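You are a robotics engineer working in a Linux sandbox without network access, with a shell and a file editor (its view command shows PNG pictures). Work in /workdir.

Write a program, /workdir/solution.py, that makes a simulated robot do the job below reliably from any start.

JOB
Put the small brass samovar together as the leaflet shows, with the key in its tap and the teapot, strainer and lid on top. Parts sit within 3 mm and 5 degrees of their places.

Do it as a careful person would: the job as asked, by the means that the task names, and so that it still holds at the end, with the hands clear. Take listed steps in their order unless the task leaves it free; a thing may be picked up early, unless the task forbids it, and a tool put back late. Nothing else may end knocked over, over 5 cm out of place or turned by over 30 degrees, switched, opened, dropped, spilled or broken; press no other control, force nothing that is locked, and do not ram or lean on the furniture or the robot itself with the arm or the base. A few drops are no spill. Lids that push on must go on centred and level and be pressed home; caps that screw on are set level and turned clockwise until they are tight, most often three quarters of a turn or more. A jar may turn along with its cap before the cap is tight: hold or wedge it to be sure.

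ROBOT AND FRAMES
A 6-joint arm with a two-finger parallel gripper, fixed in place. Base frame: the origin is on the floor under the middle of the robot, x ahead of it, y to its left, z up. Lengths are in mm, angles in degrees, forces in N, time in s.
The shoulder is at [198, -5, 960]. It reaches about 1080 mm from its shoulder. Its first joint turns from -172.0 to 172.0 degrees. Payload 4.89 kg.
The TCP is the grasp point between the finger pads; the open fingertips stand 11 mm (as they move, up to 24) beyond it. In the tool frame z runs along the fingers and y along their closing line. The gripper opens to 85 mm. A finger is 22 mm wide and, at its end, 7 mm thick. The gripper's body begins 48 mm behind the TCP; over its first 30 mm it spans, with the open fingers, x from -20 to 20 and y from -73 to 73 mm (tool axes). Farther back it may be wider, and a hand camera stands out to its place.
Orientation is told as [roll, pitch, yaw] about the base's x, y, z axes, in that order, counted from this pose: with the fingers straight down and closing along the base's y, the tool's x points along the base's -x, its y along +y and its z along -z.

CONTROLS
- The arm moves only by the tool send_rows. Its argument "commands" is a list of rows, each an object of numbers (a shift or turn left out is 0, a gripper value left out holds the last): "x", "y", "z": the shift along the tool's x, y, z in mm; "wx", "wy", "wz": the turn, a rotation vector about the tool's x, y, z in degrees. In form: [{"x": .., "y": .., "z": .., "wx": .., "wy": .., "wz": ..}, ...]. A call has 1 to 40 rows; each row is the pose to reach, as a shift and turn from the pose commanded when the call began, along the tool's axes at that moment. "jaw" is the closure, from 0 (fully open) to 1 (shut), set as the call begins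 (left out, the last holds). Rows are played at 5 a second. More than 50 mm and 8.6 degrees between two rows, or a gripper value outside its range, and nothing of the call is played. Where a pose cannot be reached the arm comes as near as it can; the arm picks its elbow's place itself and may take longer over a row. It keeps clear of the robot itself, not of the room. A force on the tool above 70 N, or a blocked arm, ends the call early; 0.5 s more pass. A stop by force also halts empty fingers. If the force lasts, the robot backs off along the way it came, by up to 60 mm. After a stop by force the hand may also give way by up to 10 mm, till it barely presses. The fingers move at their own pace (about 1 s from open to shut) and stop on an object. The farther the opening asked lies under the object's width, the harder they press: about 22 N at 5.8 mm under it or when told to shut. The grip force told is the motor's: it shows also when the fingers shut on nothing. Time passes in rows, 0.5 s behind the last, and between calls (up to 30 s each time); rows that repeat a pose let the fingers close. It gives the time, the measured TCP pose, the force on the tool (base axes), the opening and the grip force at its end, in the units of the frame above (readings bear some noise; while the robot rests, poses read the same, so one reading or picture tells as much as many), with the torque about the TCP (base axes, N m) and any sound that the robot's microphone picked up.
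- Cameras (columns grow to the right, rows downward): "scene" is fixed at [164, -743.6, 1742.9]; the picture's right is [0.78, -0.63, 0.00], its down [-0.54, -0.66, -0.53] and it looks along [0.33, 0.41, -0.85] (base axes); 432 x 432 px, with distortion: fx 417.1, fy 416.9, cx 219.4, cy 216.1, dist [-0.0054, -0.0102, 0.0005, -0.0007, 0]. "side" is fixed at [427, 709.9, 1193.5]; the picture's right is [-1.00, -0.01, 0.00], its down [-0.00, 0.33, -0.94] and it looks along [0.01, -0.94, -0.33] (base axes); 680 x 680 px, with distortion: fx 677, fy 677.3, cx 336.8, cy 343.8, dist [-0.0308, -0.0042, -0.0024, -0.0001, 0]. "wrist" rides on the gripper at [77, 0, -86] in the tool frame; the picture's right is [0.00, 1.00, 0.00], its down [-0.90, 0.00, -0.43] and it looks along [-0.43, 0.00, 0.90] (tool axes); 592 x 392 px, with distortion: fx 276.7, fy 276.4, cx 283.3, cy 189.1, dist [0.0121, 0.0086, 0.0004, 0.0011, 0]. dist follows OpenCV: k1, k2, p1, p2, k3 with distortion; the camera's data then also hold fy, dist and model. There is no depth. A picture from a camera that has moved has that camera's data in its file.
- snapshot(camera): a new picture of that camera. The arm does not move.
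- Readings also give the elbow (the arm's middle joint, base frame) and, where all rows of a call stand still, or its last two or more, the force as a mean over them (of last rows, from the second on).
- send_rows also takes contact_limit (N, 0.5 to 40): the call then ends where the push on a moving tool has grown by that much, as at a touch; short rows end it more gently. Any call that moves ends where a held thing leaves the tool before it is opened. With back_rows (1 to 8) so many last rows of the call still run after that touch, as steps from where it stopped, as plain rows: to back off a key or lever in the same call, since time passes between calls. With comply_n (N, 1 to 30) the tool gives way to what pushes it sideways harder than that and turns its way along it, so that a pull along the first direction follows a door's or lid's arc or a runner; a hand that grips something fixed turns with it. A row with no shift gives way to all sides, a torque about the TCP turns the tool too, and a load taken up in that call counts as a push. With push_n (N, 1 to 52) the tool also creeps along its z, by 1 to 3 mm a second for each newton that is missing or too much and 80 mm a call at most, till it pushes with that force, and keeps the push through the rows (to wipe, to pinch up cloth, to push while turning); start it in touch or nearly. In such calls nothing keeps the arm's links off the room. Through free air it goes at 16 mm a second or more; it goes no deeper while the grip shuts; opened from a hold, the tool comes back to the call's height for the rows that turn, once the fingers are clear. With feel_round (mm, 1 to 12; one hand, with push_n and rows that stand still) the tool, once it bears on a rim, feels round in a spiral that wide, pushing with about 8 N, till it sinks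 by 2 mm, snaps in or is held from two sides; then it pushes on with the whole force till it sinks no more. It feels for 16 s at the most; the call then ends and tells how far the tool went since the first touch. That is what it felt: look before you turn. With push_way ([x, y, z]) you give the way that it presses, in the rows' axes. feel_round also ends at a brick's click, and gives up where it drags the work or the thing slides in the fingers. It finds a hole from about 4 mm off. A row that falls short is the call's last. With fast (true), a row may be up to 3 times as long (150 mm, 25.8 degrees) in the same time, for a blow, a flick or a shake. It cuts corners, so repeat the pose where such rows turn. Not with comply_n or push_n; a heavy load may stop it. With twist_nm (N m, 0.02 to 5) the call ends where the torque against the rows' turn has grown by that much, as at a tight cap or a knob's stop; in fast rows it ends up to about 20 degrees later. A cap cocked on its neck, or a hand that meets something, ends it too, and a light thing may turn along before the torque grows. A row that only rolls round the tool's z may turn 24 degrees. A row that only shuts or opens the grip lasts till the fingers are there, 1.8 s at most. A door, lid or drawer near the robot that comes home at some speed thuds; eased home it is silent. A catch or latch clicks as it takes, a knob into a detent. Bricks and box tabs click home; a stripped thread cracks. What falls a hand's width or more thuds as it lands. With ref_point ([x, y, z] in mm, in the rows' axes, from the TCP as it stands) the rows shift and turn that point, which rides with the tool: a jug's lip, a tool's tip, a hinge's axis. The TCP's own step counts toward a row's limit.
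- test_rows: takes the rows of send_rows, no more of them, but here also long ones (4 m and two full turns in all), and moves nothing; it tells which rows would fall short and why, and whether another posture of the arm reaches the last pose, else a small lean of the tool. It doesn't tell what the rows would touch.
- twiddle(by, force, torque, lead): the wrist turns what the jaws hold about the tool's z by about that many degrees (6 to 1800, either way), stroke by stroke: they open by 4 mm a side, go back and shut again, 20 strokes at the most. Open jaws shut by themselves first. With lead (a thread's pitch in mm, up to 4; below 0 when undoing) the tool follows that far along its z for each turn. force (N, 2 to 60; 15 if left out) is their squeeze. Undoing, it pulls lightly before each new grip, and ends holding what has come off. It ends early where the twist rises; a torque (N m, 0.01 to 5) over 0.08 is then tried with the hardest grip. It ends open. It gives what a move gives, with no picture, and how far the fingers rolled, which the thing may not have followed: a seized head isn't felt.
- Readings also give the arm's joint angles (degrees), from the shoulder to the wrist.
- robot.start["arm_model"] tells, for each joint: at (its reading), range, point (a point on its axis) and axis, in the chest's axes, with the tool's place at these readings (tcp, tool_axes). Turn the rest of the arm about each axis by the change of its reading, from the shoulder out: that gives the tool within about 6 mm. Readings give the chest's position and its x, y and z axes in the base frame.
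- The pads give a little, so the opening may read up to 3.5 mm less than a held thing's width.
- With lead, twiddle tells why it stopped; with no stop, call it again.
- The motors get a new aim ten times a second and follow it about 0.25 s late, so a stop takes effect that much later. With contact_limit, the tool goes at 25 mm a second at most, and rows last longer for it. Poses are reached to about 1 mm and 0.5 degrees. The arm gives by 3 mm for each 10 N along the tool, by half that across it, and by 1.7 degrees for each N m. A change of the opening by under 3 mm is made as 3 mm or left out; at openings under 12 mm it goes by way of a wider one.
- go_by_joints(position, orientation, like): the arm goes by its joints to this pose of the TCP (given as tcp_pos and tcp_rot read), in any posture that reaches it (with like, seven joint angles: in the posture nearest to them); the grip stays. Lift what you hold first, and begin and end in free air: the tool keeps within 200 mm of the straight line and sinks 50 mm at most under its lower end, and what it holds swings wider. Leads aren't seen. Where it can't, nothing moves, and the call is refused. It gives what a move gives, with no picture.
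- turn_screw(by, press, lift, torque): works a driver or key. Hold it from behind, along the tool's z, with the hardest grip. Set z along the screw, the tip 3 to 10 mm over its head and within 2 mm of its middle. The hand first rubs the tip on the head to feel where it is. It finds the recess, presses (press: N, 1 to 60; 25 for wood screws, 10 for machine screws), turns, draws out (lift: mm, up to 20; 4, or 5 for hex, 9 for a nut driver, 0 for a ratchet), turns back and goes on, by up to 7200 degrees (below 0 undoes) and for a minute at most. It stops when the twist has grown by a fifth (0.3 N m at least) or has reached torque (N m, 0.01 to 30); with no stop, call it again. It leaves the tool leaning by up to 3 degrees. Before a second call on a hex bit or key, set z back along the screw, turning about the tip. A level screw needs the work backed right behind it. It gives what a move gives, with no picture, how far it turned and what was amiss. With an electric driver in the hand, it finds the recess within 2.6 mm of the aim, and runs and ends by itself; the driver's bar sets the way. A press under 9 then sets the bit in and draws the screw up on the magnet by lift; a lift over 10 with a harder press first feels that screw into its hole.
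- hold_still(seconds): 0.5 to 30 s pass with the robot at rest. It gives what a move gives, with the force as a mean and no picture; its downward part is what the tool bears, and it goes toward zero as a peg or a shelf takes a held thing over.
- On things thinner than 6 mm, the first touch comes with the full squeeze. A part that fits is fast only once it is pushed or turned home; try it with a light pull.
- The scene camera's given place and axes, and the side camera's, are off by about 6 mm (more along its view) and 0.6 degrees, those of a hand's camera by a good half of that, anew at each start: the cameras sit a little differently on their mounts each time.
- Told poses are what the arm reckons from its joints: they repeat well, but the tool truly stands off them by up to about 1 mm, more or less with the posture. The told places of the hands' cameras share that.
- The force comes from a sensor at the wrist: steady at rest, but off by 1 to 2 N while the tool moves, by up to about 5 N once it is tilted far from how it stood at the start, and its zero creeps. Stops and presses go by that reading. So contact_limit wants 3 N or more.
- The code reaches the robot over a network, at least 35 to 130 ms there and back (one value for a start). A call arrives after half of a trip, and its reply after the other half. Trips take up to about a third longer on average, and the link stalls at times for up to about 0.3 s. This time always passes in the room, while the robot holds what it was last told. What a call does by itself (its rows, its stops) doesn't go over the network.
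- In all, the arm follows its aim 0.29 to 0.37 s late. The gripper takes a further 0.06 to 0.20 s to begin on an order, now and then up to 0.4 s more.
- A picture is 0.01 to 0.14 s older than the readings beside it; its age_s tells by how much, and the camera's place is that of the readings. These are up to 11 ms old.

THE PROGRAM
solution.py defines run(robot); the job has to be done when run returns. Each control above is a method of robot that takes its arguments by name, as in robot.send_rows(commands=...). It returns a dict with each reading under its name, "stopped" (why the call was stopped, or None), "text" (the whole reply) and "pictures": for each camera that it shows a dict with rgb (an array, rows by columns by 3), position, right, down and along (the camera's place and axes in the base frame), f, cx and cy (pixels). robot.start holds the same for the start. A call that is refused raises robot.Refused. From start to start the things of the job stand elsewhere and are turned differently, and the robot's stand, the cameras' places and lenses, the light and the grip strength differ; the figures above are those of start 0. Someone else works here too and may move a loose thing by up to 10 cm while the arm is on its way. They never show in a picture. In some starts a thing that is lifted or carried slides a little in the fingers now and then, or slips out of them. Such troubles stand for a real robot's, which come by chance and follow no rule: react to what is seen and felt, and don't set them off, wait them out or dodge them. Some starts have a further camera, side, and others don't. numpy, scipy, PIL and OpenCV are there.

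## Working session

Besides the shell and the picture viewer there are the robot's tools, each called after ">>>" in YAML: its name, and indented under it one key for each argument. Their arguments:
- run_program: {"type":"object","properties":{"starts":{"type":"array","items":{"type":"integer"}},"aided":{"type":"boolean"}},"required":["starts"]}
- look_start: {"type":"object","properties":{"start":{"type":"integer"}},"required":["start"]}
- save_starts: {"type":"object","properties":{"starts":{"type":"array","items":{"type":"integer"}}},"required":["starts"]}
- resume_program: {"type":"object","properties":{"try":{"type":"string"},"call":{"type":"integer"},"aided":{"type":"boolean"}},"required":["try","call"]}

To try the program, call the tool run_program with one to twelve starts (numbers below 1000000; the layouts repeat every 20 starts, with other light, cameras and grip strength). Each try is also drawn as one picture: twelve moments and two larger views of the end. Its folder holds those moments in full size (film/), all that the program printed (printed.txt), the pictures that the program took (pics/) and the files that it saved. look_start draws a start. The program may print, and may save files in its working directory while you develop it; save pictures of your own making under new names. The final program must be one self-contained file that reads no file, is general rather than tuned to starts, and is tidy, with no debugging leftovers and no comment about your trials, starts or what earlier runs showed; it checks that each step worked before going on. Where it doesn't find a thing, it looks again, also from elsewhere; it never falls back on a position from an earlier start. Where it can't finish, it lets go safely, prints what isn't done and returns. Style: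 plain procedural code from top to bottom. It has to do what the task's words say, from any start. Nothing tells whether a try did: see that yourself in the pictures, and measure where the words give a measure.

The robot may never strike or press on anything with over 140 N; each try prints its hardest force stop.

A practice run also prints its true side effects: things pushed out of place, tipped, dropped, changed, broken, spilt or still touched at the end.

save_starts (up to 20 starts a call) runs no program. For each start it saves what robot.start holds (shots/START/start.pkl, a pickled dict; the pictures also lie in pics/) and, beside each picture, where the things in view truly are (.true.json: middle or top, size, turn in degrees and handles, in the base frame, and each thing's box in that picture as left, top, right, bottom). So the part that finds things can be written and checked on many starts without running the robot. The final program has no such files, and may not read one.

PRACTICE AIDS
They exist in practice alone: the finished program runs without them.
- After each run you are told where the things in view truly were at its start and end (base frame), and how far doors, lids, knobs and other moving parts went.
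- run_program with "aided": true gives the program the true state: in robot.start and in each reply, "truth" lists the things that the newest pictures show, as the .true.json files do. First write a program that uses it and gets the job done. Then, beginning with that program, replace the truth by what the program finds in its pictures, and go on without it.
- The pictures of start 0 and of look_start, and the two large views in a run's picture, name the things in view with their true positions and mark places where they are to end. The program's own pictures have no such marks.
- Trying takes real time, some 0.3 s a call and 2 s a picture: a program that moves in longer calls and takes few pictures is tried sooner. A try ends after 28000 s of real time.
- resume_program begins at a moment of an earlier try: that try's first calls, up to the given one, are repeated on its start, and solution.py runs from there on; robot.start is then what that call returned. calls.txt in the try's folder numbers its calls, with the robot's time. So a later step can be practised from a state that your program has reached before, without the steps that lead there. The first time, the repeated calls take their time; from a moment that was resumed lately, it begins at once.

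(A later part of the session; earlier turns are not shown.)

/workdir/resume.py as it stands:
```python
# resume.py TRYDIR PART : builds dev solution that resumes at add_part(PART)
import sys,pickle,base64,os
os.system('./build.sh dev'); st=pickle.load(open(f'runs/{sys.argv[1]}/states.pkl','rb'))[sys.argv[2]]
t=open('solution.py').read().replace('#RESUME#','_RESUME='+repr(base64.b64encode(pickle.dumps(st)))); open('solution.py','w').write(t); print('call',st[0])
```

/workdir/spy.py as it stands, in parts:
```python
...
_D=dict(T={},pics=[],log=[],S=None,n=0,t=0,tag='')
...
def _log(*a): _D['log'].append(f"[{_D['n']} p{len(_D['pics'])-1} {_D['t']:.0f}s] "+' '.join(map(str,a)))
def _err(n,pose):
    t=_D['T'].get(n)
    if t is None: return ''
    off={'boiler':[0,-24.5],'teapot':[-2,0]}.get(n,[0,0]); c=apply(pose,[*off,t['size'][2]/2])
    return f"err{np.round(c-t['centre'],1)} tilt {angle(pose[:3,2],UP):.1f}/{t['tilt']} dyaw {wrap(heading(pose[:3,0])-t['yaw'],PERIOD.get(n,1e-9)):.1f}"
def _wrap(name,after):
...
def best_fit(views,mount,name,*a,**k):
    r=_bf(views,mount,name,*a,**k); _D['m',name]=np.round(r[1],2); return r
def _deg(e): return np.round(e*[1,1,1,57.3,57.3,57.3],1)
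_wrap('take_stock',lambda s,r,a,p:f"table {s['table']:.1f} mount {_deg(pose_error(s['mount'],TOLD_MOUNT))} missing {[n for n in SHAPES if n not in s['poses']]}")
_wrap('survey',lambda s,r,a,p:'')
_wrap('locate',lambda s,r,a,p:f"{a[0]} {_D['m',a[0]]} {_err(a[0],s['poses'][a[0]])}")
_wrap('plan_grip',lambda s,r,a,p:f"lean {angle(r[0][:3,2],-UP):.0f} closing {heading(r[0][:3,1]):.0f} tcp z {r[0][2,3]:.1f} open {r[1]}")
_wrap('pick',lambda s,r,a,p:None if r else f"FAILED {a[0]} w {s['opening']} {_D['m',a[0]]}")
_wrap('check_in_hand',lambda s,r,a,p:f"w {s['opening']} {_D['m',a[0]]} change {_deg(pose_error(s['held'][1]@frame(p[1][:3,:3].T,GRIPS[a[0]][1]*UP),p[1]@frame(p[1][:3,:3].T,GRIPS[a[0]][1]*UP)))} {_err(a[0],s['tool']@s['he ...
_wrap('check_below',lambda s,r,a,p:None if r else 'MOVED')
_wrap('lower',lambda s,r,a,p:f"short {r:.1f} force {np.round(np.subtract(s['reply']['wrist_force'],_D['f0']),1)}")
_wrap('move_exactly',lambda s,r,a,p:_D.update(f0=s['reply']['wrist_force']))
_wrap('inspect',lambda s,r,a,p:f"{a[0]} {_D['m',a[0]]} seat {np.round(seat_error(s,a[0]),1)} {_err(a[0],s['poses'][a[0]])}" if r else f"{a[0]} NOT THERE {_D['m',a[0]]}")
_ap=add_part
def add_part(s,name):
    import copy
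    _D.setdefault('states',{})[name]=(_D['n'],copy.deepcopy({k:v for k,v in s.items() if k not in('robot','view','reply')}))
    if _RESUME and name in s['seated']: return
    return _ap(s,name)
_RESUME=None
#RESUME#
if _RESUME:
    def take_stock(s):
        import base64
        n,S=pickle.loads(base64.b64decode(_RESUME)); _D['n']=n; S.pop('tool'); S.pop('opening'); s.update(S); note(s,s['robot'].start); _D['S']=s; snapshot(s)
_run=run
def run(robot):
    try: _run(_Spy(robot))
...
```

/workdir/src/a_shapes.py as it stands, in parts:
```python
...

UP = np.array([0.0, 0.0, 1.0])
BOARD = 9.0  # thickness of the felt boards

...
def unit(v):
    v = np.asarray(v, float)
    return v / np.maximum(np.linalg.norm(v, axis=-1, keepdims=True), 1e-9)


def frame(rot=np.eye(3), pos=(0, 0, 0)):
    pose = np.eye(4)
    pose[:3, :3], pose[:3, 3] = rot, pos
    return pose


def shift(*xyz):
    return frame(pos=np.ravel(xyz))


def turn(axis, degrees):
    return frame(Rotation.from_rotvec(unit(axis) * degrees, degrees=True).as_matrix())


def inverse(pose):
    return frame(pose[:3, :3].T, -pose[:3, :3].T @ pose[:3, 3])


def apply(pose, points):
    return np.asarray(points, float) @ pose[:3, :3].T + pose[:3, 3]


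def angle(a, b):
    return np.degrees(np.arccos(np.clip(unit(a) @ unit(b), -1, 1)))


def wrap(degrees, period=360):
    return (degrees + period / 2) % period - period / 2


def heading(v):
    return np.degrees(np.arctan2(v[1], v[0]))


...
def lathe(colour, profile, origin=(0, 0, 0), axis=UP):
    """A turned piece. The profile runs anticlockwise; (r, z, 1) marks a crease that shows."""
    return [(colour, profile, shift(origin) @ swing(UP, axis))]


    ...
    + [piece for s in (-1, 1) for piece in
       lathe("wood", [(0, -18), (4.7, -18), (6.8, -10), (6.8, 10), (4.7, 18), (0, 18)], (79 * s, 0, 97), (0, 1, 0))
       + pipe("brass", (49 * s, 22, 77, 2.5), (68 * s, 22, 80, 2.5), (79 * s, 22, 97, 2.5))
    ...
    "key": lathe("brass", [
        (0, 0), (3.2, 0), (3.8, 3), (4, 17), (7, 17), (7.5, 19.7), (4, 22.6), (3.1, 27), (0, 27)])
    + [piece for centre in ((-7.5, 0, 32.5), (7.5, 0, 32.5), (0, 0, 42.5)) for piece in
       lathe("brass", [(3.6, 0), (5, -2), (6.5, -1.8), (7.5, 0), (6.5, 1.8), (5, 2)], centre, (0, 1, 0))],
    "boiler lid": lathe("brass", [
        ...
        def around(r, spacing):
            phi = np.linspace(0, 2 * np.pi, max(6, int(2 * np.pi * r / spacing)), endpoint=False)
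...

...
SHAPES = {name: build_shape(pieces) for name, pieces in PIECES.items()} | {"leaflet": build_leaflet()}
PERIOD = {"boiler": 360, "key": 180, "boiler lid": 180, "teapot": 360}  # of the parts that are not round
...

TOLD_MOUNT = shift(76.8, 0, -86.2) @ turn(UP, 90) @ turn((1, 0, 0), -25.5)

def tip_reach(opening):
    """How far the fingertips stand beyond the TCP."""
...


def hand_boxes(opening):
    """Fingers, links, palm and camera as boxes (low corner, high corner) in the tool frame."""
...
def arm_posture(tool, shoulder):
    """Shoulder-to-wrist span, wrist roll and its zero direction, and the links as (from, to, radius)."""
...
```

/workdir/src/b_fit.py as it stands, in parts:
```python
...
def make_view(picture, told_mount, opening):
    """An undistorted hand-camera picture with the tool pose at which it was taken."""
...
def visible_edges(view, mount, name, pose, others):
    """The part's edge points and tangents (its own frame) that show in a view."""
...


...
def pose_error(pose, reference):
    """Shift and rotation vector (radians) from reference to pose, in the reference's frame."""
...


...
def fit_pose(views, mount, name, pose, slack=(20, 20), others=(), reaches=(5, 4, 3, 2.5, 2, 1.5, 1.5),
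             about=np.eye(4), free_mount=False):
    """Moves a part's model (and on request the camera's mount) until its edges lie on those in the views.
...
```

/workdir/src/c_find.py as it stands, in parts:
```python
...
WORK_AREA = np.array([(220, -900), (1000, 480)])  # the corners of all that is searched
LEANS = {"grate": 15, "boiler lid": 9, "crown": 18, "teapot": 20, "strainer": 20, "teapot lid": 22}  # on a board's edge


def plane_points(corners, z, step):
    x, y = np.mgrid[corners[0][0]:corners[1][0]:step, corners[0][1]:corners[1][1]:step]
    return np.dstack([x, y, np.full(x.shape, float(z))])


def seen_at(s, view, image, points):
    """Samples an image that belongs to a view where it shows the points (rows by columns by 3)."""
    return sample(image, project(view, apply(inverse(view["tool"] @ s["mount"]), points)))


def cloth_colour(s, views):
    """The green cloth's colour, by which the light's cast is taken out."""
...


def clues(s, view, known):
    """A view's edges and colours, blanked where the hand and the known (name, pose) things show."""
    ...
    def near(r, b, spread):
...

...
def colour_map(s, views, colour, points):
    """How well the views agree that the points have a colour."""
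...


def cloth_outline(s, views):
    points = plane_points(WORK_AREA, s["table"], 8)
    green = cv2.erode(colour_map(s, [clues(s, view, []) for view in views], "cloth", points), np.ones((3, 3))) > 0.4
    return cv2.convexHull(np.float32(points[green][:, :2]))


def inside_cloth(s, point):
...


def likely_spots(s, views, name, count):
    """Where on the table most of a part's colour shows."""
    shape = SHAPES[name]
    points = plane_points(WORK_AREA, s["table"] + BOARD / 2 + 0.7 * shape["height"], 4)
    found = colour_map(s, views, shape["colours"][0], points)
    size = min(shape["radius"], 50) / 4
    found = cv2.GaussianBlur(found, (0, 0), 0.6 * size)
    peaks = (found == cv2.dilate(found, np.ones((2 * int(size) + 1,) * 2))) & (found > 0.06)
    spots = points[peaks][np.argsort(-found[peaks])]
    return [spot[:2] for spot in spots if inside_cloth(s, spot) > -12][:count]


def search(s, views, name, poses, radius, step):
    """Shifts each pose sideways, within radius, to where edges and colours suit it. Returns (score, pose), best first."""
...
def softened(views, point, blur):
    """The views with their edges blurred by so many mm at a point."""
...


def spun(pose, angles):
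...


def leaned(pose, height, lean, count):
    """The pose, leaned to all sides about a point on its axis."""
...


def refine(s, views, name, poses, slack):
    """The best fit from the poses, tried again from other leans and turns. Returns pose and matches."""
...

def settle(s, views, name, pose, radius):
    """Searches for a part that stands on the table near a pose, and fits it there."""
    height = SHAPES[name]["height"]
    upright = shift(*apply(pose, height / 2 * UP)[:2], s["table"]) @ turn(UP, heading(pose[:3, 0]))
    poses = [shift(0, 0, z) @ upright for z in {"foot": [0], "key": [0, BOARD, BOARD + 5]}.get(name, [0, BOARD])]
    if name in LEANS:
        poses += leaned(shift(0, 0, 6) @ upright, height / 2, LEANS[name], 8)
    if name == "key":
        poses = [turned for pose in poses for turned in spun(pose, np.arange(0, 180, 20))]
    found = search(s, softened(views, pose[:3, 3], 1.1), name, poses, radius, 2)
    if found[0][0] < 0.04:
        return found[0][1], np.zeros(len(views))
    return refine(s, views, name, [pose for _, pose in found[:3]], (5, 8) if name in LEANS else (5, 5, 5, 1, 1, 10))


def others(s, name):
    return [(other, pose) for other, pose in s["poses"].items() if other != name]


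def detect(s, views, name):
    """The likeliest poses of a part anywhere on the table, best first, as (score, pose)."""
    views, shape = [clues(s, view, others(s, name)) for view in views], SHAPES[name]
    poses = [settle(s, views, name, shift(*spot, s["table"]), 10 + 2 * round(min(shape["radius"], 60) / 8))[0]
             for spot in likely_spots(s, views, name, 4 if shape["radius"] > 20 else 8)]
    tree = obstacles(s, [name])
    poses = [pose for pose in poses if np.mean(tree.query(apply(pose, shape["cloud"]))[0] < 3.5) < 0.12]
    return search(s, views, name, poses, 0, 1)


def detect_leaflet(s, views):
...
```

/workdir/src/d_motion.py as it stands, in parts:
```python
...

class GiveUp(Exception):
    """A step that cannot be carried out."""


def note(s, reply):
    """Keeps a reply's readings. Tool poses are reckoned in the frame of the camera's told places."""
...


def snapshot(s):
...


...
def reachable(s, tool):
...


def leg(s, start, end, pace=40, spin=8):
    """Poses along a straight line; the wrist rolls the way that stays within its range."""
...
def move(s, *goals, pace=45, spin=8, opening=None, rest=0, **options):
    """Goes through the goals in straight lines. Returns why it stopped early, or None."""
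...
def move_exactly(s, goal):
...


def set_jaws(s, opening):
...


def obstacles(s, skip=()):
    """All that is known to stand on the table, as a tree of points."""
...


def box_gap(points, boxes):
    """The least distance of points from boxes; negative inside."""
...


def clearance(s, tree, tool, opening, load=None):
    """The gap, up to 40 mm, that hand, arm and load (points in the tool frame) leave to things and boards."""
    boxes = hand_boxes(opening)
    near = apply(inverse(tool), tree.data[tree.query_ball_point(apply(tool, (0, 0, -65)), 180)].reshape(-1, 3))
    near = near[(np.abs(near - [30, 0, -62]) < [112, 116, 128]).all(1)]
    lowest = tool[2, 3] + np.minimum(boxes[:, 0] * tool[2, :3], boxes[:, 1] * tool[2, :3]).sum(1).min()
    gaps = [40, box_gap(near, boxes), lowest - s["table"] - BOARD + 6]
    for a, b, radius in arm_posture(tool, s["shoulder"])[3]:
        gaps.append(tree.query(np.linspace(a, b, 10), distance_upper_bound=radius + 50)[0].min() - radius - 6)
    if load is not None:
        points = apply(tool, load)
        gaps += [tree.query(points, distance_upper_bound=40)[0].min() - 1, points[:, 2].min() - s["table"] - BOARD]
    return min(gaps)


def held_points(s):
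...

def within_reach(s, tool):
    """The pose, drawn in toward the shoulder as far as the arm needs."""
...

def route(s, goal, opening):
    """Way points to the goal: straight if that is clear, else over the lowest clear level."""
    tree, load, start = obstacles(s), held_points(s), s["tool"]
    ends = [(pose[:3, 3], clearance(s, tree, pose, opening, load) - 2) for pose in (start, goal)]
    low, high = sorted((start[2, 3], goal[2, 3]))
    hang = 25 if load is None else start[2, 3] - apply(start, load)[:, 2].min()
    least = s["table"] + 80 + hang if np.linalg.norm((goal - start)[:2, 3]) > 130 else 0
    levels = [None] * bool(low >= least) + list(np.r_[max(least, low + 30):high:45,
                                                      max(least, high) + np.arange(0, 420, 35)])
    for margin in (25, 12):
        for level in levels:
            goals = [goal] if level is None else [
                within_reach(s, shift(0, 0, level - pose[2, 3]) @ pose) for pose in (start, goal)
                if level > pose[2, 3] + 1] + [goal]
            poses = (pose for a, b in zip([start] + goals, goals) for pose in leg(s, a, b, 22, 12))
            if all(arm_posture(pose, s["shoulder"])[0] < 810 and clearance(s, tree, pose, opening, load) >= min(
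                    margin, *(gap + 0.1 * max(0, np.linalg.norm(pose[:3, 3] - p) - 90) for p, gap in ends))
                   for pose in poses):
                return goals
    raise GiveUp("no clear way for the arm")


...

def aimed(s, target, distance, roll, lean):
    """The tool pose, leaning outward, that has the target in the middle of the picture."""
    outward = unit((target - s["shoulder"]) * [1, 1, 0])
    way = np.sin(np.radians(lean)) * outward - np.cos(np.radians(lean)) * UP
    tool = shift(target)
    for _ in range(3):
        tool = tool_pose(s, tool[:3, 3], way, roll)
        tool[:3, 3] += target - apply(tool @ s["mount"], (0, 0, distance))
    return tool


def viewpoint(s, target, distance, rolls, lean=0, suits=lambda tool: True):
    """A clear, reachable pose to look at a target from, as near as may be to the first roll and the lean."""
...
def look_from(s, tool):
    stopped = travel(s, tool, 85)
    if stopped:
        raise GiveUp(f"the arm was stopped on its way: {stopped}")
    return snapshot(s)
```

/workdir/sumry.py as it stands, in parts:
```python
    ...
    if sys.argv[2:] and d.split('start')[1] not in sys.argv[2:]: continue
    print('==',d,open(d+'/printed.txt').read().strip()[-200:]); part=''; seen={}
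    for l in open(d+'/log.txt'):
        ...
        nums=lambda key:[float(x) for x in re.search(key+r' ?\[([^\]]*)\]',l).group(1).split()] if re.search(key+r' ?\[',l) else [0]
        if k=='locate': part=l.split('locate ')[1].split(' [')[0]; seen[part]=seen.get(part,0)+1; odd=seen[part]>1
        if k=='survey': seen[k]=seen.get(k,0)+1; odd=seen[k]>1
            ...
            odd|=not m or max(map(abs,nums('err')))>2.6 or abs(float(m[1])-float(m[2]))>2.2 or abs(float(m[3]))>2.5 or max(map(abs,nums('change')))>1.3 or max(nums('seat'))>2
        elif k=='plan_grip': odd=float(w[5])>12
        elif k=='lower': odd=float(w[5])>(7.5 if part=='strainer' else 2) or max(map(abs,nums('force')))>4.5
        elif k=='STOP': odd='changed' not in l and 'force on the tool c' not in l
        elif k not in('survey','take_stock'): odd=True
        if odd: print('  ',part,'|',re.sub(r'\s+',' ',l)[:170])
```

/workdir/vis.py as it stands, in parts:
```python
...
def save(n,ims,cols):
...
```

```bash
cd /workdir; cp -r src src_v1; python3 - <<'E'
def sub(p,a,b):
    t=open(p).read(); assert t.count(a)==1,(p,a,t.count(a)); open(p,'w').write(t.replace(a,b))
A='src/a_shapes.py'; C='src/c_find.py'; M='src/d_motion.py'
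sub(A,'''        (0, 0), (3.2, 0), (3.8, 3), (4, 17), (7, 17), (7.5, 19.7), (4, 22.6), (3.1, 27), (0, 27)])
    + [piece for centre in ((-7.5, 0, 32.5), (7.5, 0, 32.5), (0, 0, 42.5)) for piece in
       lathe("brass", [(3.6, 0), (5, -2), (6.5, -1.8), (7.5, 0), (6.5, 1.8), (5, 2)], centre, (0, 1, 0))],''',
'''        (0, 0), (2.9, 0), (4.2, 3), (4, 17), (7.35, 17), (7.35, 20.1, 1), (4, 22.6), (3.5, 27), (0, 27)])
    + [piece for centre in ((-7.1, 0, 32.2), (7.1, 0, 32.2), (0, 0, 42.3)) for piece in
       lathe("brass", [(4.45, -2.1, 1), (7, -2.1, 1), (7, 2.1, 1), (4.45, 2.1, 1)], centre, (0, 1, 0))],''')
sub(A,'UP = np.array([0.0, 0.0, 1.0])\n','X, Y, UP = np.eye(3)\n')
sub(A,'turn((1, 0, 0), -25.5)','turn(X, -25.5)')
sub(A,'centre, (0, 1, 0))]','centre, Y)]')
sub(A,'(79 * s, 0, 97), (0, 1, 0))','(79 * s, 0, 97), Y)')
# finding
sub(C,'''# on a board's edge
''','''# on a board's edge
TUMBLES = {  # how a part that fell may come to rest, as turns from upright
    "grate": [(Y, 90), (Y, 180)],
    "boiler": [(X, -85)],
    "key": [(X, 97)],
    "boiler lid": [],
    "crown": [(Y, 80), (Y, 180)],
    "teapot": [(X, 65), (X, -65), (X, 110), (X, -110), (Y, 180)],
    "strainer": [(Y, 81), (Y, 180)],
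    "teapot lid": [(Y, 132)],
}
''')
sub(C,'''def cloth_outline(s, views):
    points = plane_points(WORK_AREA, s["table"], 8)
    green = cv2.erode(colour_map(s, [clues(s, view, []) for view in views], "cloth", points), np.ones((3, 3))) > 0.4
    return cv2.convexHull(np.float32(points[green][:, :2]))
''','''def bare_cloth(s, views):
    """Where the bare cloth shows, as rows of x, y and the distance to anything else."""
    points = plane_points(WORK_AREA, s["table"], 8)
    share = cv2.medianBlur(colour_map(s, [clues(s, view, []) for view in views], "cloth", points), 3)
    margin = 8 * cv2.distanceTransform(np.pad(np.uint8(share > 0.35), 1), cv2.DIST_L2, 5)[1:-1, 1:-1]
    return np.c_[points[margin > 12][:, :2], margin[margin > 12]]
''')
sub(C,'''    points = plane_points(WORK_AREA, s["table"] + BOARD / 2 + 0.7 * shape["height"], 4)
''','''    height = min(shape["height"], 1.5 * shape["radius"]) if name in s["fallen"] else shape["height"]
    points = plane_points(WORK_AREA, s["table"] + BOARD / 2 + 0.7 * height, 4)
''')
t=open(C).read(); a=t.index('def settle('); b=t.index('def others(')
t=t[:a]+'''def middle(name, pose):
    return apply(pose, SHAPES[name]["height"] / 2 * UP)


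def bottom(name, pose):
    return apply(pose, SHAPES[name]["cloud"])[:, 2].min()


def laid_down(s, name, turned, spot):
    """The pose of a part that is turned so and rests on the cloth with its middle over a spot."""
    return shift(*(spot[:2] - middle(name, turned)[:2]), s["table"] - bottom(name, turned)) @ turned


def settle(s, views, name, pose, radius):
    """Searches for a part that rests on the table near a pose, and fits it there."""
    spot = middle(name, pose)
    turns = spun(turn(UP, heading(pose[:3, 0])), range(0, 180, 20) if name == "key" else [0])
    if name in s["fallen"]:
        turns += [turn(UP, yaw) @ turn(axis, tilt) for axis, tilt in TUMBLES[name]
                  for yaw in range(0, 360 if name in PERIOD or tilt < 180 else 1, 15)]
    poses = [shift(z * UP) @ laid_down(s, name, turned, spot) for turned in turns
             for z in ([0] if name == "foot" else [0, BOARD])]
    if name in LEANS:
        poses += leaned(shift(6 * UP) @ poses[0], SHAPES[name]["height"] / 2, LEANS[name], 8)
    found = search(s, softened(views, spot, 1.1), name, poses, radius, 2)
    if found[0][0] < 0.04:
        return found[0][1], np.zeros(len(views))
    slack = (5, 8) if name in LEANS or name in s["fallen"] else (5, 5, 5, 1, 1, 10)
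    return refine(s, views, name, [pose for _, pose in found[:6 if name in s["fallen"] else 3]], slack)


def collides(s, name, pose):
    """Whether a part in this pose would take the place of other things."""
    return np.mean(obstacles(s, [name]).query(apply(pose, SHAPES[name]["cloud"]))[0] < 3.5) > 0.12


'''+t[b:]
open(C,'w').write(t)
sub(C,'''    tree = obstacles(s, [name])
    poses = [pose for pose in poses if np.mean(tree.query(apply(pose, shape["cloud"]))[0] < 3.5) < 0.12]
    return search(s, views, name, poses, 0, 1)''','''    return search(s, views, name, [pose for pose in poses if not collides(s, name, pose)], 0, 1)''')
# motion
sub(M,'''class GiveUp''','''CARRY_HEIGHT = 62  # of a part's bottom, or the fingertips, over the table on longer ways


class GiveUp''')
sub(M,'''def clearance(s, tree, tool, opening, load=None):
    """The gap, up to 40 mm, that hand, arm and load (points in the tool frame) leave to things and boards."""
    boxes = hand_boxes(opening)
''','''def lowest(tool, boxes):
    return tool[2, 3] + np.minimum(boxes[:, 0] * tool[2, :3], boxes[:, 1] * tool[2, :3]).sum(1).min()


def clearance(s, tree, tool, opening, load=None):
    """The gap, up to 40 mm, that hand, arm and load (points in the tool frame) leave to the things around."""
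    boxes = hand_boxes(opening)
''')
sub(M,'''    lowest = tool[2, 3] + np.minimum(boxes[:, 0] * tool[2, :3], boxes[:, 1] * tool[2, :3]).sum(1).min()
    gaps = [40, box_gap(near, boxes), lowest - s["table"] - BOARD + 6]
''','''    gaps = [40, box_gap(near, boxes), lowest(tool, boxes[boxes[:, 1, 2] < 0]) - s["table"] - BOARD]
''')
t=open(M).read(); a=t.index('def route('); b=t.index('def aimed(')
t=t[:a]+'''def route(s, tree, goal, opening):
    """Way points to the goal: straight if that is clear, else over the lowest clear level. Empty if there is none."""
    load, start = held_points(s), s["tool"]
    ends = [(pose[:3, 3], clearance(s, tree, pose, opening, load) - 2) for pose in (start, goal)]
    low, high = sorted((start[2, 3], goal[2, 3]))
    hang = 45 if load is None else max(pose[2, 3] - apply(pose, load)[:, 2].min() for pose in (start, goal))
    plain = np.linalg.norm(pose_error(goal, start) * [1, 1, 1, 200, 200, 0]) < 130
    least = 0 if plain else s["table"] + CARRY_HEIGHT + hang
    levels = [0] * bool(low >= least) + list(np.r_[max(least, low + 30):high:45,
                                                   max(least, high) + np.r_[0:100:20, 100:440:40]])

    def passes(pose, margin):
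        needed = min(margin, *(gap + 0.1 * max(0, np.linalg.norm(pose[:3, 3] - end) - 90) for end, gap in ends))
        return arm_posture(pose, s["shoulder"])[0] < 810 and clearance(s, tree, pose, opening, load) >= needed

    for margin in (22, 12, 5):
        for level in levels:
            goals = [within_reach(s, shift(0, 0, level - pose[2, 3]) @ pose) for pose in (start, goal)
                     if level > pose[2, 3] + 1] + [goal]
            if all(passes(pose, margin) for a, b in zip([start] + goals, goals) for pose in leg(s, a, b, 22, 12)):
                return goals
    return []


def travel(s, goal, opening):
    """Takes the empty hand to the goal on a clear way."""
    goals = route(s, obstacles(s), goal, max(s["opening"], opening))
    stopped = move(s, *goals, opening=opening) if goals else "none is clear"
    if stopped:
        raise GiveUp(f"the arm did not get along its way ({stopped})")


def carry(s, goal):
    """Carries the held part to the goal, low over the table and rising only next to it."""
    tree, load = obstacles(s), held_points(s)
    rise = apply(goal, load)[:, 2].min() - s["table"] - CARRY_HEIGHT
    ways = []
    for outward in [apply(turn(UP, bearing), X) for bearing in range(0, 360, 30)] if rise > 40 else []:
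        for radius in range(60, 241, 20):
            way = [shift(radius * outward - rise * UP) @ goal, shift(radius * outward) @ goal, goal]
            poses = [way[0], *leg(s, *way[:2], 25), *leg(s, *way[1:], 25)[:-2]]
            if all(reachable(s, pose) and clearance(s, tree, pose, s["opening"], load) > 22 for pose in poses):
                ways.append(way)
                break

    def exposure(way):
        places = np.array([pose[:3, 3] for pose in [s["tool"], *way]])
        heights = (places[1:, 2] + places[:-1, 2]) / 2 - goal[2, 3] + rise
        return np.linalg.norm(np.diff(places, axis=0), axis=1) @ (1 + np.maximum(heights, 0) / 30)

    ways = [(route(s, tree, way[0], s["opening"]), way[1:]) for way in sorted(ways, key=exposure)[:4] + [[goal]]]
    ways = [first + rest for first, rest in ways if first]
    if not ways:
        raise GiveUp(f"there is no clear way for the {s['held'][0]}")
    return move(s, *min(ways, key=exposure), pace=36)


'''+t[b:]
open(M,'w').write(t)
sub(M,'''    stopped = travel(s, tool, 85)
    if stopped:
        raise GiveUp(f"the arm was stopped on its way: {stopped}")
    return snapshot(s)''','''    travel(s, tool, 85)
    return snapshot(s)''')
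E
cat > src/e_look.py <<'E'


# ---------------------------------------------------------------- where the parts belong

# In the leaflet's order: the part below, the seat on it, and how deep the part sinks in or over it.
SEATS = {
    "grate": ("foot", (0, 0, 36), 10),
    "boiler": ("grate", (0, 0, 26), 8),
    "key": ("boiler", (0, -80, 25), 16.5),
    "boiler lid": ("boiler", (0, 0, 98), 22),
    "crown": ("boiler lid", (0, 0, 27), 15),
    "teapot": ("crown", (0, 0, 27), 9),
    "strainer": ("teapot", (0, 0, 30), 34),
    "teapot lid": ("strainer", (0, 0, 29), 7),
}


def seat_of(s, name):
    """Where a part belongs: level, on the part below, and turned like the boiler."""
    below, place, _ = SEATS[name]
    yaw = heading(s["poses"]["boiler"][:3, 0]) if "boiler" in s["seated"] else 0
    return shift(apply(s["poses"][below], place)) @ turn(UP, yaw)


def over_seat(s, name, pose):
    if name not in SEATS:
        return False
    offset = (pose - seat_of(s, name))[:3, 3]
    return np.hypot(*offset[:2]) < 45 and offset[2] > -12


def seat_error(s, name):
    """How far a part is off its seat: mm sideways, mm in height, degrees of lean and of turn."""
    seat, pose, half_depth = seat_of(s, name), s["poses"][name], SEATS[name][2] / 2 * UP
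    keyed = name in PERIOD and name != "boiler"
    yaw = wrap(heading(pose[:3, 0]) - heading(seat[:3, 0]), PERIOD[name]) if keyed else 0
    offset = apply(pose, half_depth) - apply(seat, half_depth)
    return np.array([np.hypot(*offset[:2]), abs(offset[2]), angle(pose[:3, 2], UP), abs(yaw)])


# ---------------------------------------------------------------- looking

SURVEY = [(500, 250), (500, -40), (500, -330), (500, -620), (770, -620), (770, -330), (770, -40), (770, 250)]
ROLLS = np.arange(-150, 151, 25)


def survey(s, roll=0):
    """Pictures of the whole table, taken from above the height of the leaflet."""
    spots = SURVEY if s["tool"][1, 3] > -200 else [SURVEY[k] for k in (3, 2, 1, 0, 7, 6, 5, 4)]
    move(s, within_reach(s, shift(0, 0, max(0, s["table"] + 325 - s["tool"][2, 3])) @ s["tool"]))
    return [look_from(s, viewpoint(s, np.array([x, y, s["table"]]), 455, [roll])) for x, y in spots]


def wide_views(s, target):
    return [look_from(s, viewpoint(s, target, 400, rolls)) for rolls in ((-50, -25, -75), (50, 25, 75))]


def close_views(s, name, pose):
    """Two close pictures of a part, from different sides."""
    shape = SHAPES[name]
    target, distance = apply(pose, 0.75 * shape["height"] * UP), 135 + 0.75 * shape["radius"]
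    roll, views = arm_posture(s["tool"], s["shoulder"])[1], []

    def shows(tool):
        view = dict(s["view"], tool=tool, opening=85)
        counts = [len(visible_edges(view, s["mount"], name, pose, known)[0]) for known in (others(s, name), [])]
        return counts[0] > (0.3 if over_seat(s, name, pose) else 0.65) * counts[1]

    for apart in (0, 100):
        rolls = sorted(ROLLS, key=lambda r: abs(abs(r - roll) - apart) + 0.1 * abs(r))
        views.append(look_from(s, viewpoint(s, target, distance, rolls, suits=shows)))
        roll = arm_posture(s["tool"], s["shoulder"])[1]
    return [clues(s, view, []) for view in views]


def matched(name, matches):
    return matches.min() > (0.33 if name == "key" else 0.42)


def settle_on_seat(s, views, name, pose):
    """Like settle, for a part that is in its seat or lies askew on it."""
    seat = shift(seat_of(s, name)[:3, 3]) @ turn(UP, heading(pose[:3, 0]))
    fits = [refine(s, views, name, [seat, pose, shift(4 * UP) @ seat], (2, 3))]
    if name in s["fallen"] or not matched(name, fits[0][1] - 0.1):
        poses = [leaning for z in range(0, 30, 5) for lean, count in ((0, 1), (12, 8), (24, 12))
                 for leaning in leaned(shift(z * UP) @ seat, SHAPES[name]["height"] / 2, lean, count)]
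        found = search(s, softened(views, seat[:3, 3], 1.1), name, poses, 20, 2)
        fits.append(refine(s, views, name, [pose for _, pose in found[:5]], (5, 8)))
    return max(fits, key=lambda fit: fit[1].sum())


def candidates(s, name):
    """Poses that a part may have: the last known, then what wider and wider looks show."""
    if name in s["poses"]:
        last = s["poses"][name]
        if name not in s["fallen"] or over_seat(s, name, last):
            yield last
        views = wide_views(s, np.r_[last[:2, 3], s["table"]])
        yield from [pose for score, pose in detect(s, views, name)[:2] if score > 0.06]
    for roll in (0, 60):
        yield from [pose for score, pose in detect(s, survey(s, roll), name)[:3] if score > 0.05]


def locate(s, name):
    """Finds a part, on the table or on its seat, and measures its pose from close by. Returns the pictures."""
    for pose in candidates(s, name):
        for _ in range(2):
            s["poses"][name] = pose
            views = close_views(s, name, pose)
            if over_seat(s, name, pose):
                pose, matches = settle_on_seat(s, views, name, pose)
                found = matched(name, matches - 0.1 * (name in s["fallen"]))
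            else:
                pose, matches = settle(s, views, name, pose, 14)
                found = matched(name, matches) and not collides(s, name, pose)
            if found:
                s["poses"][name] = pose
                return views
            if matches.max() < 0.42:
                break
    raise GiveUp(f"the {name} was not found")


def remeasure(s, name, views, known):
    """Corrects the pose of a part of the samovar a little. Returns False if it doesn't show where it was."""
    pose, matches, _ = fit_pose(views, s["mount"], name, s["poses"][name], (0.5, 0.5, 0.05, 0.05, 0.05, 0.3), known)
    if np.all(matches > 0.42):
        s["poses"][name] = pose
    return not np.all(matches < 0.3)


def find_samovar(s):
    """Finds the samovar again after it has shifted, by its highest part. Parts that are gone count as loose."""
    if not s["seated"]:
        locate(s, "foot")
        return
    name = [part for part in SEATS if part in s["seated"] and part != "key"][-1]
    before = s["poses"][name]
    views = softened([clues(s, view, []) for view in wide_views(s, middle(name, before))], before[:3, 3], 2)
    move_samovar(s, search(s, views, name, [before], 110, 4)[0][1] @ inverse(before))
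    views = close_views(s, name, s["poses"][name])
    pose, matches = refine(s, views, name, [s["poses"][name]], (4, 4, 1, 1, 1, 10))
    if matched(name, matches - 0.08):
        change = pose @ inverse(s["poses"][name])
        yaw = wrap(heading(change[:3, 0]), PERIOD[name]) if name in PERIOD else 0
        move_samovar(s, shift(*pose[:2, 3], 0) @ turn(UP, yaw) @ shift(*-s["poses"][name][:2, 3], 0))
        return
    move_samovar(s, before @ inverse(s["poses"][name]))
    for part in {name, "key"} if name == "boiler" else {name}:
        s["seated"].discard(part)
        s["fallen"].add(part)
        s["poses"].pop(part, None)
    find_samovar(s)


def move_samovar(s, change):
    for part in s["seated"] | {"foot"}:
        s["poses"][part] = change @ s["poses"][part]


def calibrate(s):
    """Finds how the camera truly sits on the hand, from pictures of the foot taken from all sides."""
    reaches = (18, 10, 7, 5, 4, 3, 2, 2, 1.5, 1.5)
    for pose in candidates(s, "foot"):
        s["poses"]["foot"], views = pose, []
        for roll, lean in ((0, 0), (-115, 0), (115, 0), (0, 28), (0, -22)):
            tool = viewpoint(s, apply(pose, 30 * UP), 195, [roll, 0.8 * roll], lean)
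            views.append(look_from(s, tool))
            if not fit_pose(views[-1:], s["mount"], "foot", pose, (15, 2), others(s, "foot"), reaches)[1][0] > 0.4:
                break
        else:
            pose, matches, mount = fit_pose(views, s["mount"], "foot", pose, (15, 15, 5, 0.3, 0.3, 0.3),
                                            others(s, "foot"), reaches, free_mount=True)
            if matched("foot", matches):
                s["poses"]["foot"] = pose
                s.update(mount=mount, table=pose[2, 3])
                return
    raise GiveUp("the foot was not found")


def take_stock(s):
    """Finds all things on the table, and calibrates the camera on the way."""
    views = survey(s)
    s["cloth"] = cloth_colour(s, views)
    s["bare cloth"] = bare_cloth(s, views)
    s["cloth outline"] = cv2.convexHull(np.float32(s["bare cloth"][:, :2]))
    score, pose = detect_leaflet(s, views)
    if score > 0.06:
        s["poses"]["leaflet"] = pose
    for name in ("boiler", "foot"):
        s["poses"].update({name: pose for score, pose in detect(s, views, name)[:1] if score > 0.1})
    calibrate(s)
    foot = s["poses"].pop("foot")  # the survey shows the foot where it stood at that time
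    for name in ("boiler", "foot", "boiler lid", "teapot", "crown", "grate", "strainer", "teapot lid", "holder", "key"):
        least = 0.05 if name == "key" else 0.17
        s["poses"].update({name: pose for score, pose in detect(s, views, name)[:1] if score > least})
    s["poses"]["foot"] = foot
E
cat > src/f_plan.py <<'E'


# ---------------------------------------------------------------- choosing grips and places

# Where a part can be held, best first: width, the point between the pads, how far the fingertips may
# pass that point, and the closing directions. Deep holds keep a part that slides a little.
ALL_ROUND, CROSSWISE = range(0, 180, 15), (90, 75, 105)
HOLDS = {
    "grate": [(56, (0, 0, 24), 15, ALL_ROUND), (56, (0, 0, 2), 15, ALL_ROUND)],
    "boiler": [(35, (0, 0, 129), 20, ALL_ROUND)],
    "key": [(30, (0, 0, 32.5), 18, (0,))],
    "boiler lid": [(14, (42, 0, 30), 10, CROSSWISE), (14, (-42, 0, 30), 10, CROSSWISE)],
    "crown": [(59, (0, 0, 34.5), 20, ALL_ROUND), (47, (0, 0, 2), 15, ALL_ROUND)],
    "teapot": [(79, (0, 0, 31), 18, CROSSWISE), (49, (0, 0, 4), 9, (0, 15, 165)), (48, (0, 0, 60), 9, ALL_ROUND)],
    "strainer": [(49, (0, 0, 35), 12, ALL_ROUND), (40, (0, 0, 10), 15, ALL_ROUND)],
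    "teapot lid": [(14, (0, 0, 26), 9, ALL_ROUND), (50, (0, 0, 8), 12, ALL_ROUND)],
}


def grip_frame(hold, closing, lean, depth):
    """The tool's pose in the part's frame."""
    return shift(hold[1]) @ turn(UP, closing - 90) @ turn(Y, 180 + lean) @ shift(0, 0, depth - tip_reach(hold[0]))


def approach(name, grip, width):
    """How far the hand stands back from a grip for its fingertips to clear the part."""
    points = apply(inverse(grip), SHAPES[name]["cloud"])
    return tip_reach(width) - points[np.abs(points[:, 0]) < 30, 2].min() + 18


def clear_of_part(name, grip, width):
    """Whether the hand gets into a grip without touching the part."""
    shape = SHAPES[name]
    points = apply(inverse(grip), np.vstack([shape["skin"][:, :3], shape["circles"][:, :3]]))
    points = points[points[:, 2] < 30]
    return all(box_gap(points + back * UP, hand_boxes(min(width + more, 85))) > 0.8
               for back, more in ((1, 4.5), (0, 14), (20, 8), (40, 8)))


def stand_off(name, grip, width):
    """How far a held part stays over its seat: the fingertips stop the strainer on the teapot's rim."""
    return np.clip(34.5 - apply(grip, tip_reach(width) * UP)[2], 0, 16) if name == "strainer" else 0


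def room(s, tree, tools, opening):
    """The least gap that the hand has in any of the poses; none where one is out of reach."""
    if not all(reachable(s, tool) for tool in tools):
        return -np.inf
    return min(clearance(s, tree, tool, opening) for tool in tools)


def tightness(gap):
    return np.inf if gap < 1.5 else 4 * max(0, 9 - gap) + 0.3 * max(0, 25 - gap)


def awkwardness(s, tool):
    return 0.03 * abs(arm_posture(tool, s["shoulder"])[1]) + 25 * abs(tool[2, 1]) + 0.5 * angle(tool[:3, 2], -UP)


def best_place(s, tree, name, places, grip, width):
    """Of the poses for a part, the one that suits a hand with this grip best, as (cost, pose)."""
    best = np.inf, None
    for place in places:
        tool = shift(stand_off(name, grip, width) * UP) @ place @ grip
        if tool[2, 2] < -0.35 and lowest(place @ grip, hand_boxes(width)) > s["table"] + 1:
            cost = awkwardness(s, tool)
            if cost < best[0]:
                way = [tool, shift((SEATS[name][2] + 30) * UP) @ tool, tool @ shift(-approach(name, grip, width) * UP)]
                cost += tightness(room(s, tree, way, min(width + 9, 85)))
            best = min(best, (cost, place), key=lambda choice: choice[0])
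    return best


def plan_grip(s, name, places):
    """The best grip that suits both the part where it is and one of the places for it, or None."""
    tree, floor = obstacles(s, [name]), bottom(name, s["poses"][name])
    choices, placings, best = [], {}, dict(cost=np.inf)
    for rank, hold in enumerate(HOLDS[name]):
        for k, closing in enumerate(np.r_[hold[3], np.add(hold[3], 180)]):
            pose, cost = s["poses"][name], 2 * (k % len(hold[3])) * (hold[3] is not ALL_ROUND)
            if name not in PERIOD:
                pose, closing = pose @ turn(UP, closing), 90
            for lean in range(-180, 180, 5):
                tool = pose @ grip_frame(hold, closing, lean, 0)
                if tool[2, 2] < -0.35 and abs(tool[2, 1]) < 0.45:
                    hidden = apply(inverse(tool), middle(name, pose))[0] < -30
                    total = cost + awkwardness(s, tool) + 40 * rank * (name != "boiler lid") + 15 * hidden
                    choices += [(total + 4 * less + 0.4 * abs(lean), pose, (hold, closing, lean, hold[2] - less))
                                for less in (0, 1, 2.5, 5, 8, 12, 15) if less < hold[2] - 2]
    for cost, pose, choice in sorted(choices, key=lambda item: item[0]):
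        if cost >= best["cost"]:
            break
        grip, width = grip_frame(*choice), choice[0][0]
        tips = lowest(pose @ grip, hand_boxes(width))
        if tips < floor + 1:
            continue
        if choice not in placings:
            clear = clear_of_part(name, grip, width)
            placings[choice] = best_place(s, tree, name, places, grip, width)[0] if clear else np.inf
        cost += placings[choice] + 30 * (tips < s["table"] + BOARD + 1)
        if cost < best["cost"]:
            way = [pose @ grip @ shift(-back * UP) for back in np.linspace(0, approach(name, grip, width), 3)]
            extra, opening = min((tightness(room(s, tree, way, opening)) + width + 14 - opening, opening)
                                 for opening in (min(width + 14, 85), min(width + 8, 85)))
            if cost + extra < best["cost"]:
                best = dict(cost=cost + extra, pose=pose, grip=grip, hold=choice[0], opening=opening)
    return best if best["cost"] < np.inf else None


def choose_tap_heading(s):
    """Points the tap where the key can be put in and the boiler is least in the way."""
    tree, seat = obstacles(s, ["boiler", "grate"]), seat_of(s, "boiler")[:3, 3]
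    loose = [pose[:2, 3] for name, pose in s["poses"].items() if name in SEATS and name not in ("grate", "boiler")]
    toward_robot = heading(s["shoulder"] - seat)

    def cost(tap):
        boiler = shift(seat) @ turn(UP, tap + 90)
        cloud = apply(boiler, SHAPES["boiler"]["cloud"])
        hand = boiler @ shift(SEATS["key"][1]) @ turn(UP, -90) @ turn(X, 180) @ shift(0, 0, -37)
        crowding = sum(max(0, 85 - np.linalg.norm(cloud[:, :2] - spot, axis=1).min()) for spot in loose)
        return (tightness(tree.query(cloud)[0].min() - 3) + tightness(room(s, tree, spun(hand, (-14, 14)), 50))
                + crowding + 0.05 * abs(wrap(tap - toward_robot)))

    s["tap heading"] = min(range(0, 360, 10), key=cost)


def seat_choices(s, name):
    seat = seat_of(s, name)
    if name == "boiler":
        return [shift(seat[:3, 3]) @ turn(UP, s["tap heading"] + 90)]
    return spun(seat, range(0, 360, PERIOD.get(name, 20)))


def table_choices(s, name, near, turns):
    """Poses for a part, turned from upright as given, at a few free spots on the bare cloth."""
    radius = max(SHAPES[name]["radius"], SHAPES[name]["height"] / 2)
    cells = s["bare cloth"][s["bare cloth"][:, 2] > min(radius, 45) + 5, :2]
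    gaps = cKDTree(obstacles(s, [name]).data[:, :2]).query(cells)[0] - radius
    costs = (np.linalg.norm(cells - near[:2], axis=1) + 5 * np.maximum(0, 70 - gaps)
             + 5 * np.array([max(0, 110 - inside_cloth(s, cell)) for cell in cells]))
    spots = []
    for cell in cells[gaps > 15][np.argsort(costs[gaps > 15])]:
        if len(spots) < 3 and all(np.linalg.norm(cell - spot) > 90 for spot in spots):
            spots.append(cell)
    return [laid_down(s, name, turn(UP, yaw) @ turn(axis, tilt), spot)
            for spot in spots for axis, tilt in turns for yaw in range(0, 360, 30)]


def plan_move(s, name):
    """A grip and the places that it leads to: the seat, else upright on the table, else half way there."""
    pose = s["poses"][name]
    goals = [seat_choices(s, name), table_choices(s, name, pose[:3, 3], [(X, 0)])]
    if pose[2, 2] < -0.8:
        sideways = [(axis, sign * tilt) for axis, tilt in TUMBLES[name][:1] for sign in (1, -1)]
        goals.append(table_choices(s, name, pose[:3, 3], sideways))
    plans = []
    for step, places in enumerate(goals):
        if all(plan["cost"] > 70 * step + 40 for plan in plans):
            plan = plan_grip(s, name, places)
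            plans += [dict(plan, cost=plan["cost"] + 70 * step, places=places, direct=step == 0)] if plan else []
    if not plans:
        raise GiveUp(f"the hand has no room to take the {name}")
    return min(plans, key=lambda plan: plan["cost"])
E
rm src/f_task.py; cat > src/g_task.py <<'E'


# ---------------------------------------------------------------- the job

def holds(s):
    return -6 < s["opening"] - s["hold"][0] < 3


def forget_held(s):
    """Notes that the held part has left the hand, and guesses where it came down."""
    name, pose = s["held"][0], s["tool"] @ s["held"][1]
    upright = turn(UP, heading(pose[:3, 0]))
    if over_seat(s, name, pose):
        s["poses"][name] = shift(seat_of(s, name)[:3, 3]) @ upright
    else:
        s["poses"][name] = laid_down(s, name, upright, middle(name, pose))
    s["held"] = None
    s["fallen"].add(name)


def check_in_hand(s):
    """Looks how the held part sits in the fingers, and returns the picture."""
    name, held = s["held"]
    if not holds(s):
        set_jaws(s, 0)
        if s["opening"] < 2.5:
            forget_held(s)
        raise GiveUp(f"the {name} slipped from its hold")
    view, about = snapshot(s), frame(held[:3, :3].T, s["hold"][1])
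    swings = range(-15, 16, 3) if name == "boiler lid" else (-6, 0, 6)
    poses = [shift(-slide * UP) @ s["tool"] @ held @ about @ turn(Y, swung) @ inverse(about)
             for slide in (-3, 0, 3, 6, 10) for swung in swings]
    slack = (0.5, 0.15, 2, 0.3, 2, 1.5)
    pose, matches = best_fit([view], s["mount"], name, [s["tool"] @ held], slack, about=about)
    moved, better = best_fit([view], s["mount"], name, poses, slack, about=about)
    if better[0] > matches[0] + 0.04:
        pose, matches = moved, better
    if matched(name, matches + 0.05):
        s["held"] = name, inverse(s["tool"]) @ pose
    return view


def pick(s, name, views, plan):
    """Takes a part whose pose was just measured, and lifts it."""
    grip, opening = plan["grip"], plan["opening"]
    back = shift(-approach(name, grip, plan["hold"][0]) * UP)
    travel(s, plan["pose"] @ grip @ back, opening)
    pose, matches = best_fit(views + [snapshot(s)], s["mount"], name, [plan["pose"]], (1, 1), others=others(s, name))
    if not matched(name, matches + [0, 0, 0.08]):
        raise GiveUp(f"the {name} is no longer where it was")
    s["poses"][name], s["hold"] = pose, plan["hold"]
    move_exactly(s, pose @ grip @ back)
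    blocked = move(s, pose @ grip, pace=5, rest=1, contact_limit=5)
    if not blocked:
        set_jaws(s, 0)
    if blocked or not holds(s):
        set_jaws(s, opening)
        move(s, s["tool"] @ back, pace=10)
        raise GiveUp(f"the fingers did not get hold of the {name}")
    centred = inverse(s["tool"]) @ pose
    centred[1, 3] = inverse(grip)[1, 3]
    s["held"] = name, centred
    del s["poses"][name]
    move(s, shift((22 + SEATS[name][2] * over_seat(s, name, pose)) * UP) @ s["tool"], pace=8)
    check_in_hand(s)


def lower(s, tool, depth):
    """Lowers the held part to its place, feeling for a rim on the way. Returns how far it stays short."""
    free = np.array(s["reply"]["wrist_force"])
    move(s, shift((depth + 3) * UP) @ tool, pace=4, contact_limit=4)
    for height in (depth - 1.5, max(depth - 5, 3), 0):
        for _ in range(3):
            pace = 1 if s["tool"][2, 3] - tool[2, 3] < height + 8 else 2
            stopped = move(s, shift(height * UP) @ tool, pace=pace, rest=3, contact_limit=3)
            push = np.array(s["reply"]["wrist_force"]) - free
            if push[2] > 1.5 or not stopped:
                break
        if push[2] > 1.5 or np.linalg.norm(push) > 4:
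            break
    return s["tool"][2, 3] - tool[2, 3]


def release(s):
    (name, held), width = s["held"], s["hold"][0]
    set_jaws(s, s["opening"] + 9)
    s["poses"][name], s["held"] = s["tool"] @ held, None
    move(s, s["tool"] @ shift(-approach(name, inverse(held), width) * UP), pace=8)


def put_down(s, places):
    """Sets the held part down on the table, in the one of the poses that suits best."""
    name, grip = s["held"][0], inverse(s["held"][1])
    place = best_place(s, obstacles(s), name, places, grip, s["hold"][0])[1]
    if place is None:
        raise GiveUp(f"there is no place to set the {name} down")
    carry(s, shift(35 * UP) @ place @ grip)
    if holds(s):
        check_in_hand(s)
    lower(s, place @ inverse(s["held"][1]), 6)
    release(s)
    if place[2, 2] > 0.99 and name != "key":
        s["fallen"].discard(name)
    else:
        s["fallen"].add(name)


def let_go(s):
    """Frees the hand safely: a part that is still held goes down on a free spot, turned as little as may be."""
    if s["held"]:
        name, pose = s["held"][0], s["tool"] @ s["held"][1]
        turns = [(X, 0)] + [(axis, sign * tilt) for axis, tilt in TUMBLES[name] for sign in (1, -1)]
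        nearest = max(turns, key=lambda option: turn(*option)[2, :3] @ pose[2, :3])
        try:
            put_down(s, table_choices(s, name, pose[:3, 3], [nearest]))
        except GiveUp:
            if s["held"]:
                drop = bottom(name, s["tool"] @ s["held"][1]) - s["table"]
                move(s, shift(-drop * UP) @ s["tool"], pace=4, contact_limit=3)
                release(s)
        s["fallen"].add(name)


def put_on(s):
    """Carries the held part to the samovar and sets it on its seat. Returns False if the samovar has moved."""
    name, width = s["held"][0], s["hold"][0]
    (below, _, depth), tree = SEATS[name], obstacles(s)

    def seated_tool(miss):
        """The part is set toward the samovar's axis, as far as its play allows, so that errors don't add up."""
        grip = inverse(s["held"][1])
        seat = best_place(s, tree, name, seats, grip, width)[1]
        if seat is None:
            raise GiveUp(f"the hand has no room to set the {name} on")
        seats[:] = [seat]
        target = seat_of(s, name)[:3, 3]
        inward = (s["poses"]["foot"][:3, 3] - target) * [1, 1, 0] * (name != "key")
        target = target + miss + unit(inward) * min(np.linalg.norm(inward), 0.7) + (0.8 if name == "key" else 0.3) * UP
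        return frame(seat[:3, :3], target) @ grip

    seats = seat_choices(s, name)
    for miss in (0 * X, 0 * X, 1.3 * X, -1.3 * X, 1.3 * Y, -1.3 * Y):
        above = shift((depth + 30) * UP) @ seated_tool(miss)
        aside = [shift(-f * (0.6 * SHAPES[name]["radius"] + 20) * unit(above[:3, 0] * [1, 1, 0])) @ above
                 for f in (1, 0.5, -1)]
        carry(s, next((tool for tool in aside if reachable(s, tool)
                       and clearance(s, tree, tool, s["opening"], held_points(s)) > 12), above))
        view = check_in_hand(s)
        if not remeasure(s, below, [view], others(s, below) + [(name, s["tool"] @ s["held"][1])]):
            return False
        move(s, *(shift((depth + z) * UP) @ seated_tool(miss) for z in (30, 8)), pace=15, spin=4)
        check_in_hand(s)
        tool = seated_tool(miss)
        move_exactly(s, shift((depth + 8) * UP) @ tool)
        if lower(s, tool, depth) < 2.5 + stand_off(name, inverse(s["held"][1]), width) and holds(s):
            release(s)
            s["fallen"].discard(name)
            return True
        move(s, shift((depth + 30) * UP) @ tool, pace=6)
        check_in_hand(s)
    raise GiveUp(f"the {name} does not go into its seat")


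def work_on(s, name):
    """Finds a part. Unless it sits in its place, takes it one step nearer to that."""
    views, below = locate(s, name), SEATS[name][0]
    if over_seat(s, name, s["poses"][name]):
        for part in {below, "boiler"} & (s["seated"] | {"foot"}):
            remeasure(s, part, views, others(s, part))
        if np.all(seat_error(s, name) < (2.5, 2, 3.5, 3.5)):
            s["seated"].add(name)
            s["fallen"].discard(name)
            return
    if name == "boiler":
        choose_tap_heading(s)
    plan = plan_move(s, name)
    pick(s, name, views, plan)
    if not plan["direct"]:
        put_down(s, plan["places"])
    elif not put_on(s):
        let_go(s)
        find_samovar(s)


def assemble(s):
    """Puts the parts on in the leaflet's order. A step that goes wrong is begun afresh, a few times."""
    rounds = dict.fromkeys(SEATS, 0)
    while len(s["seated"]) < len(SEATS):
        name = next(part for part in SEATS if part not in s["seated"])
        rounds[name] += 1
        if rounds[name] > 10:
            raise GiveUp(f"the {name} could not be put on")
        try:
            work_on(s, name)
        except (GiveUp, s["robot"].Refused) as trouble:
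            print(f"Trying again: {trouble}.")
            let_go(s)


def run(robot):
    start = robot.start
    s = dict(robot=robot, offset=np.zeros(3), mount=TOLD_MOUNT, table=740.0, held=None, poses={}, seated=set(),
             fallen=set(), shoulder=np.add(start["arm_model"]["point"][0], start["chest position"]))
    note(s, start)
    try:
        take_stock(s)
        assemble(s)
        print("The samovar is put together.")
    except (GiveUp, robot.Refused) as trouble:
        print(f"Stopped: {trouble}. Not put on: {', '.join(part for part in SEATS if part not in s['seated'])}.")
    move(s, within_reach(s, shift(80 * UP) @ s["tool"]))
E
python3 - <<'E'
t=open('/workdir/spy.py').read(); a=t.index("_wrap('take_stock'"); b=t.index("_RESUME=None")
t=t[:a]+'''_wrap('take_stock',lambda s,r,a,p:f"table {s['table']:.1f} mount {_deg(pose_error(s['mount'],TOLD_MOUNT))} missing {[n for n in SHAPES if n not in s['poses']]}")
_wrap('survey',lambda s,r,a,p:'')
for _n in('settle','settle_on_seat'):
    def _mk(f):
        def g(s,views,name,*a):
            r=f(s,views,name,*a); _D['m2',name]=np.round(r[1],2); return r
        return g
    globals()[_n]=_mk(globals()[_n])
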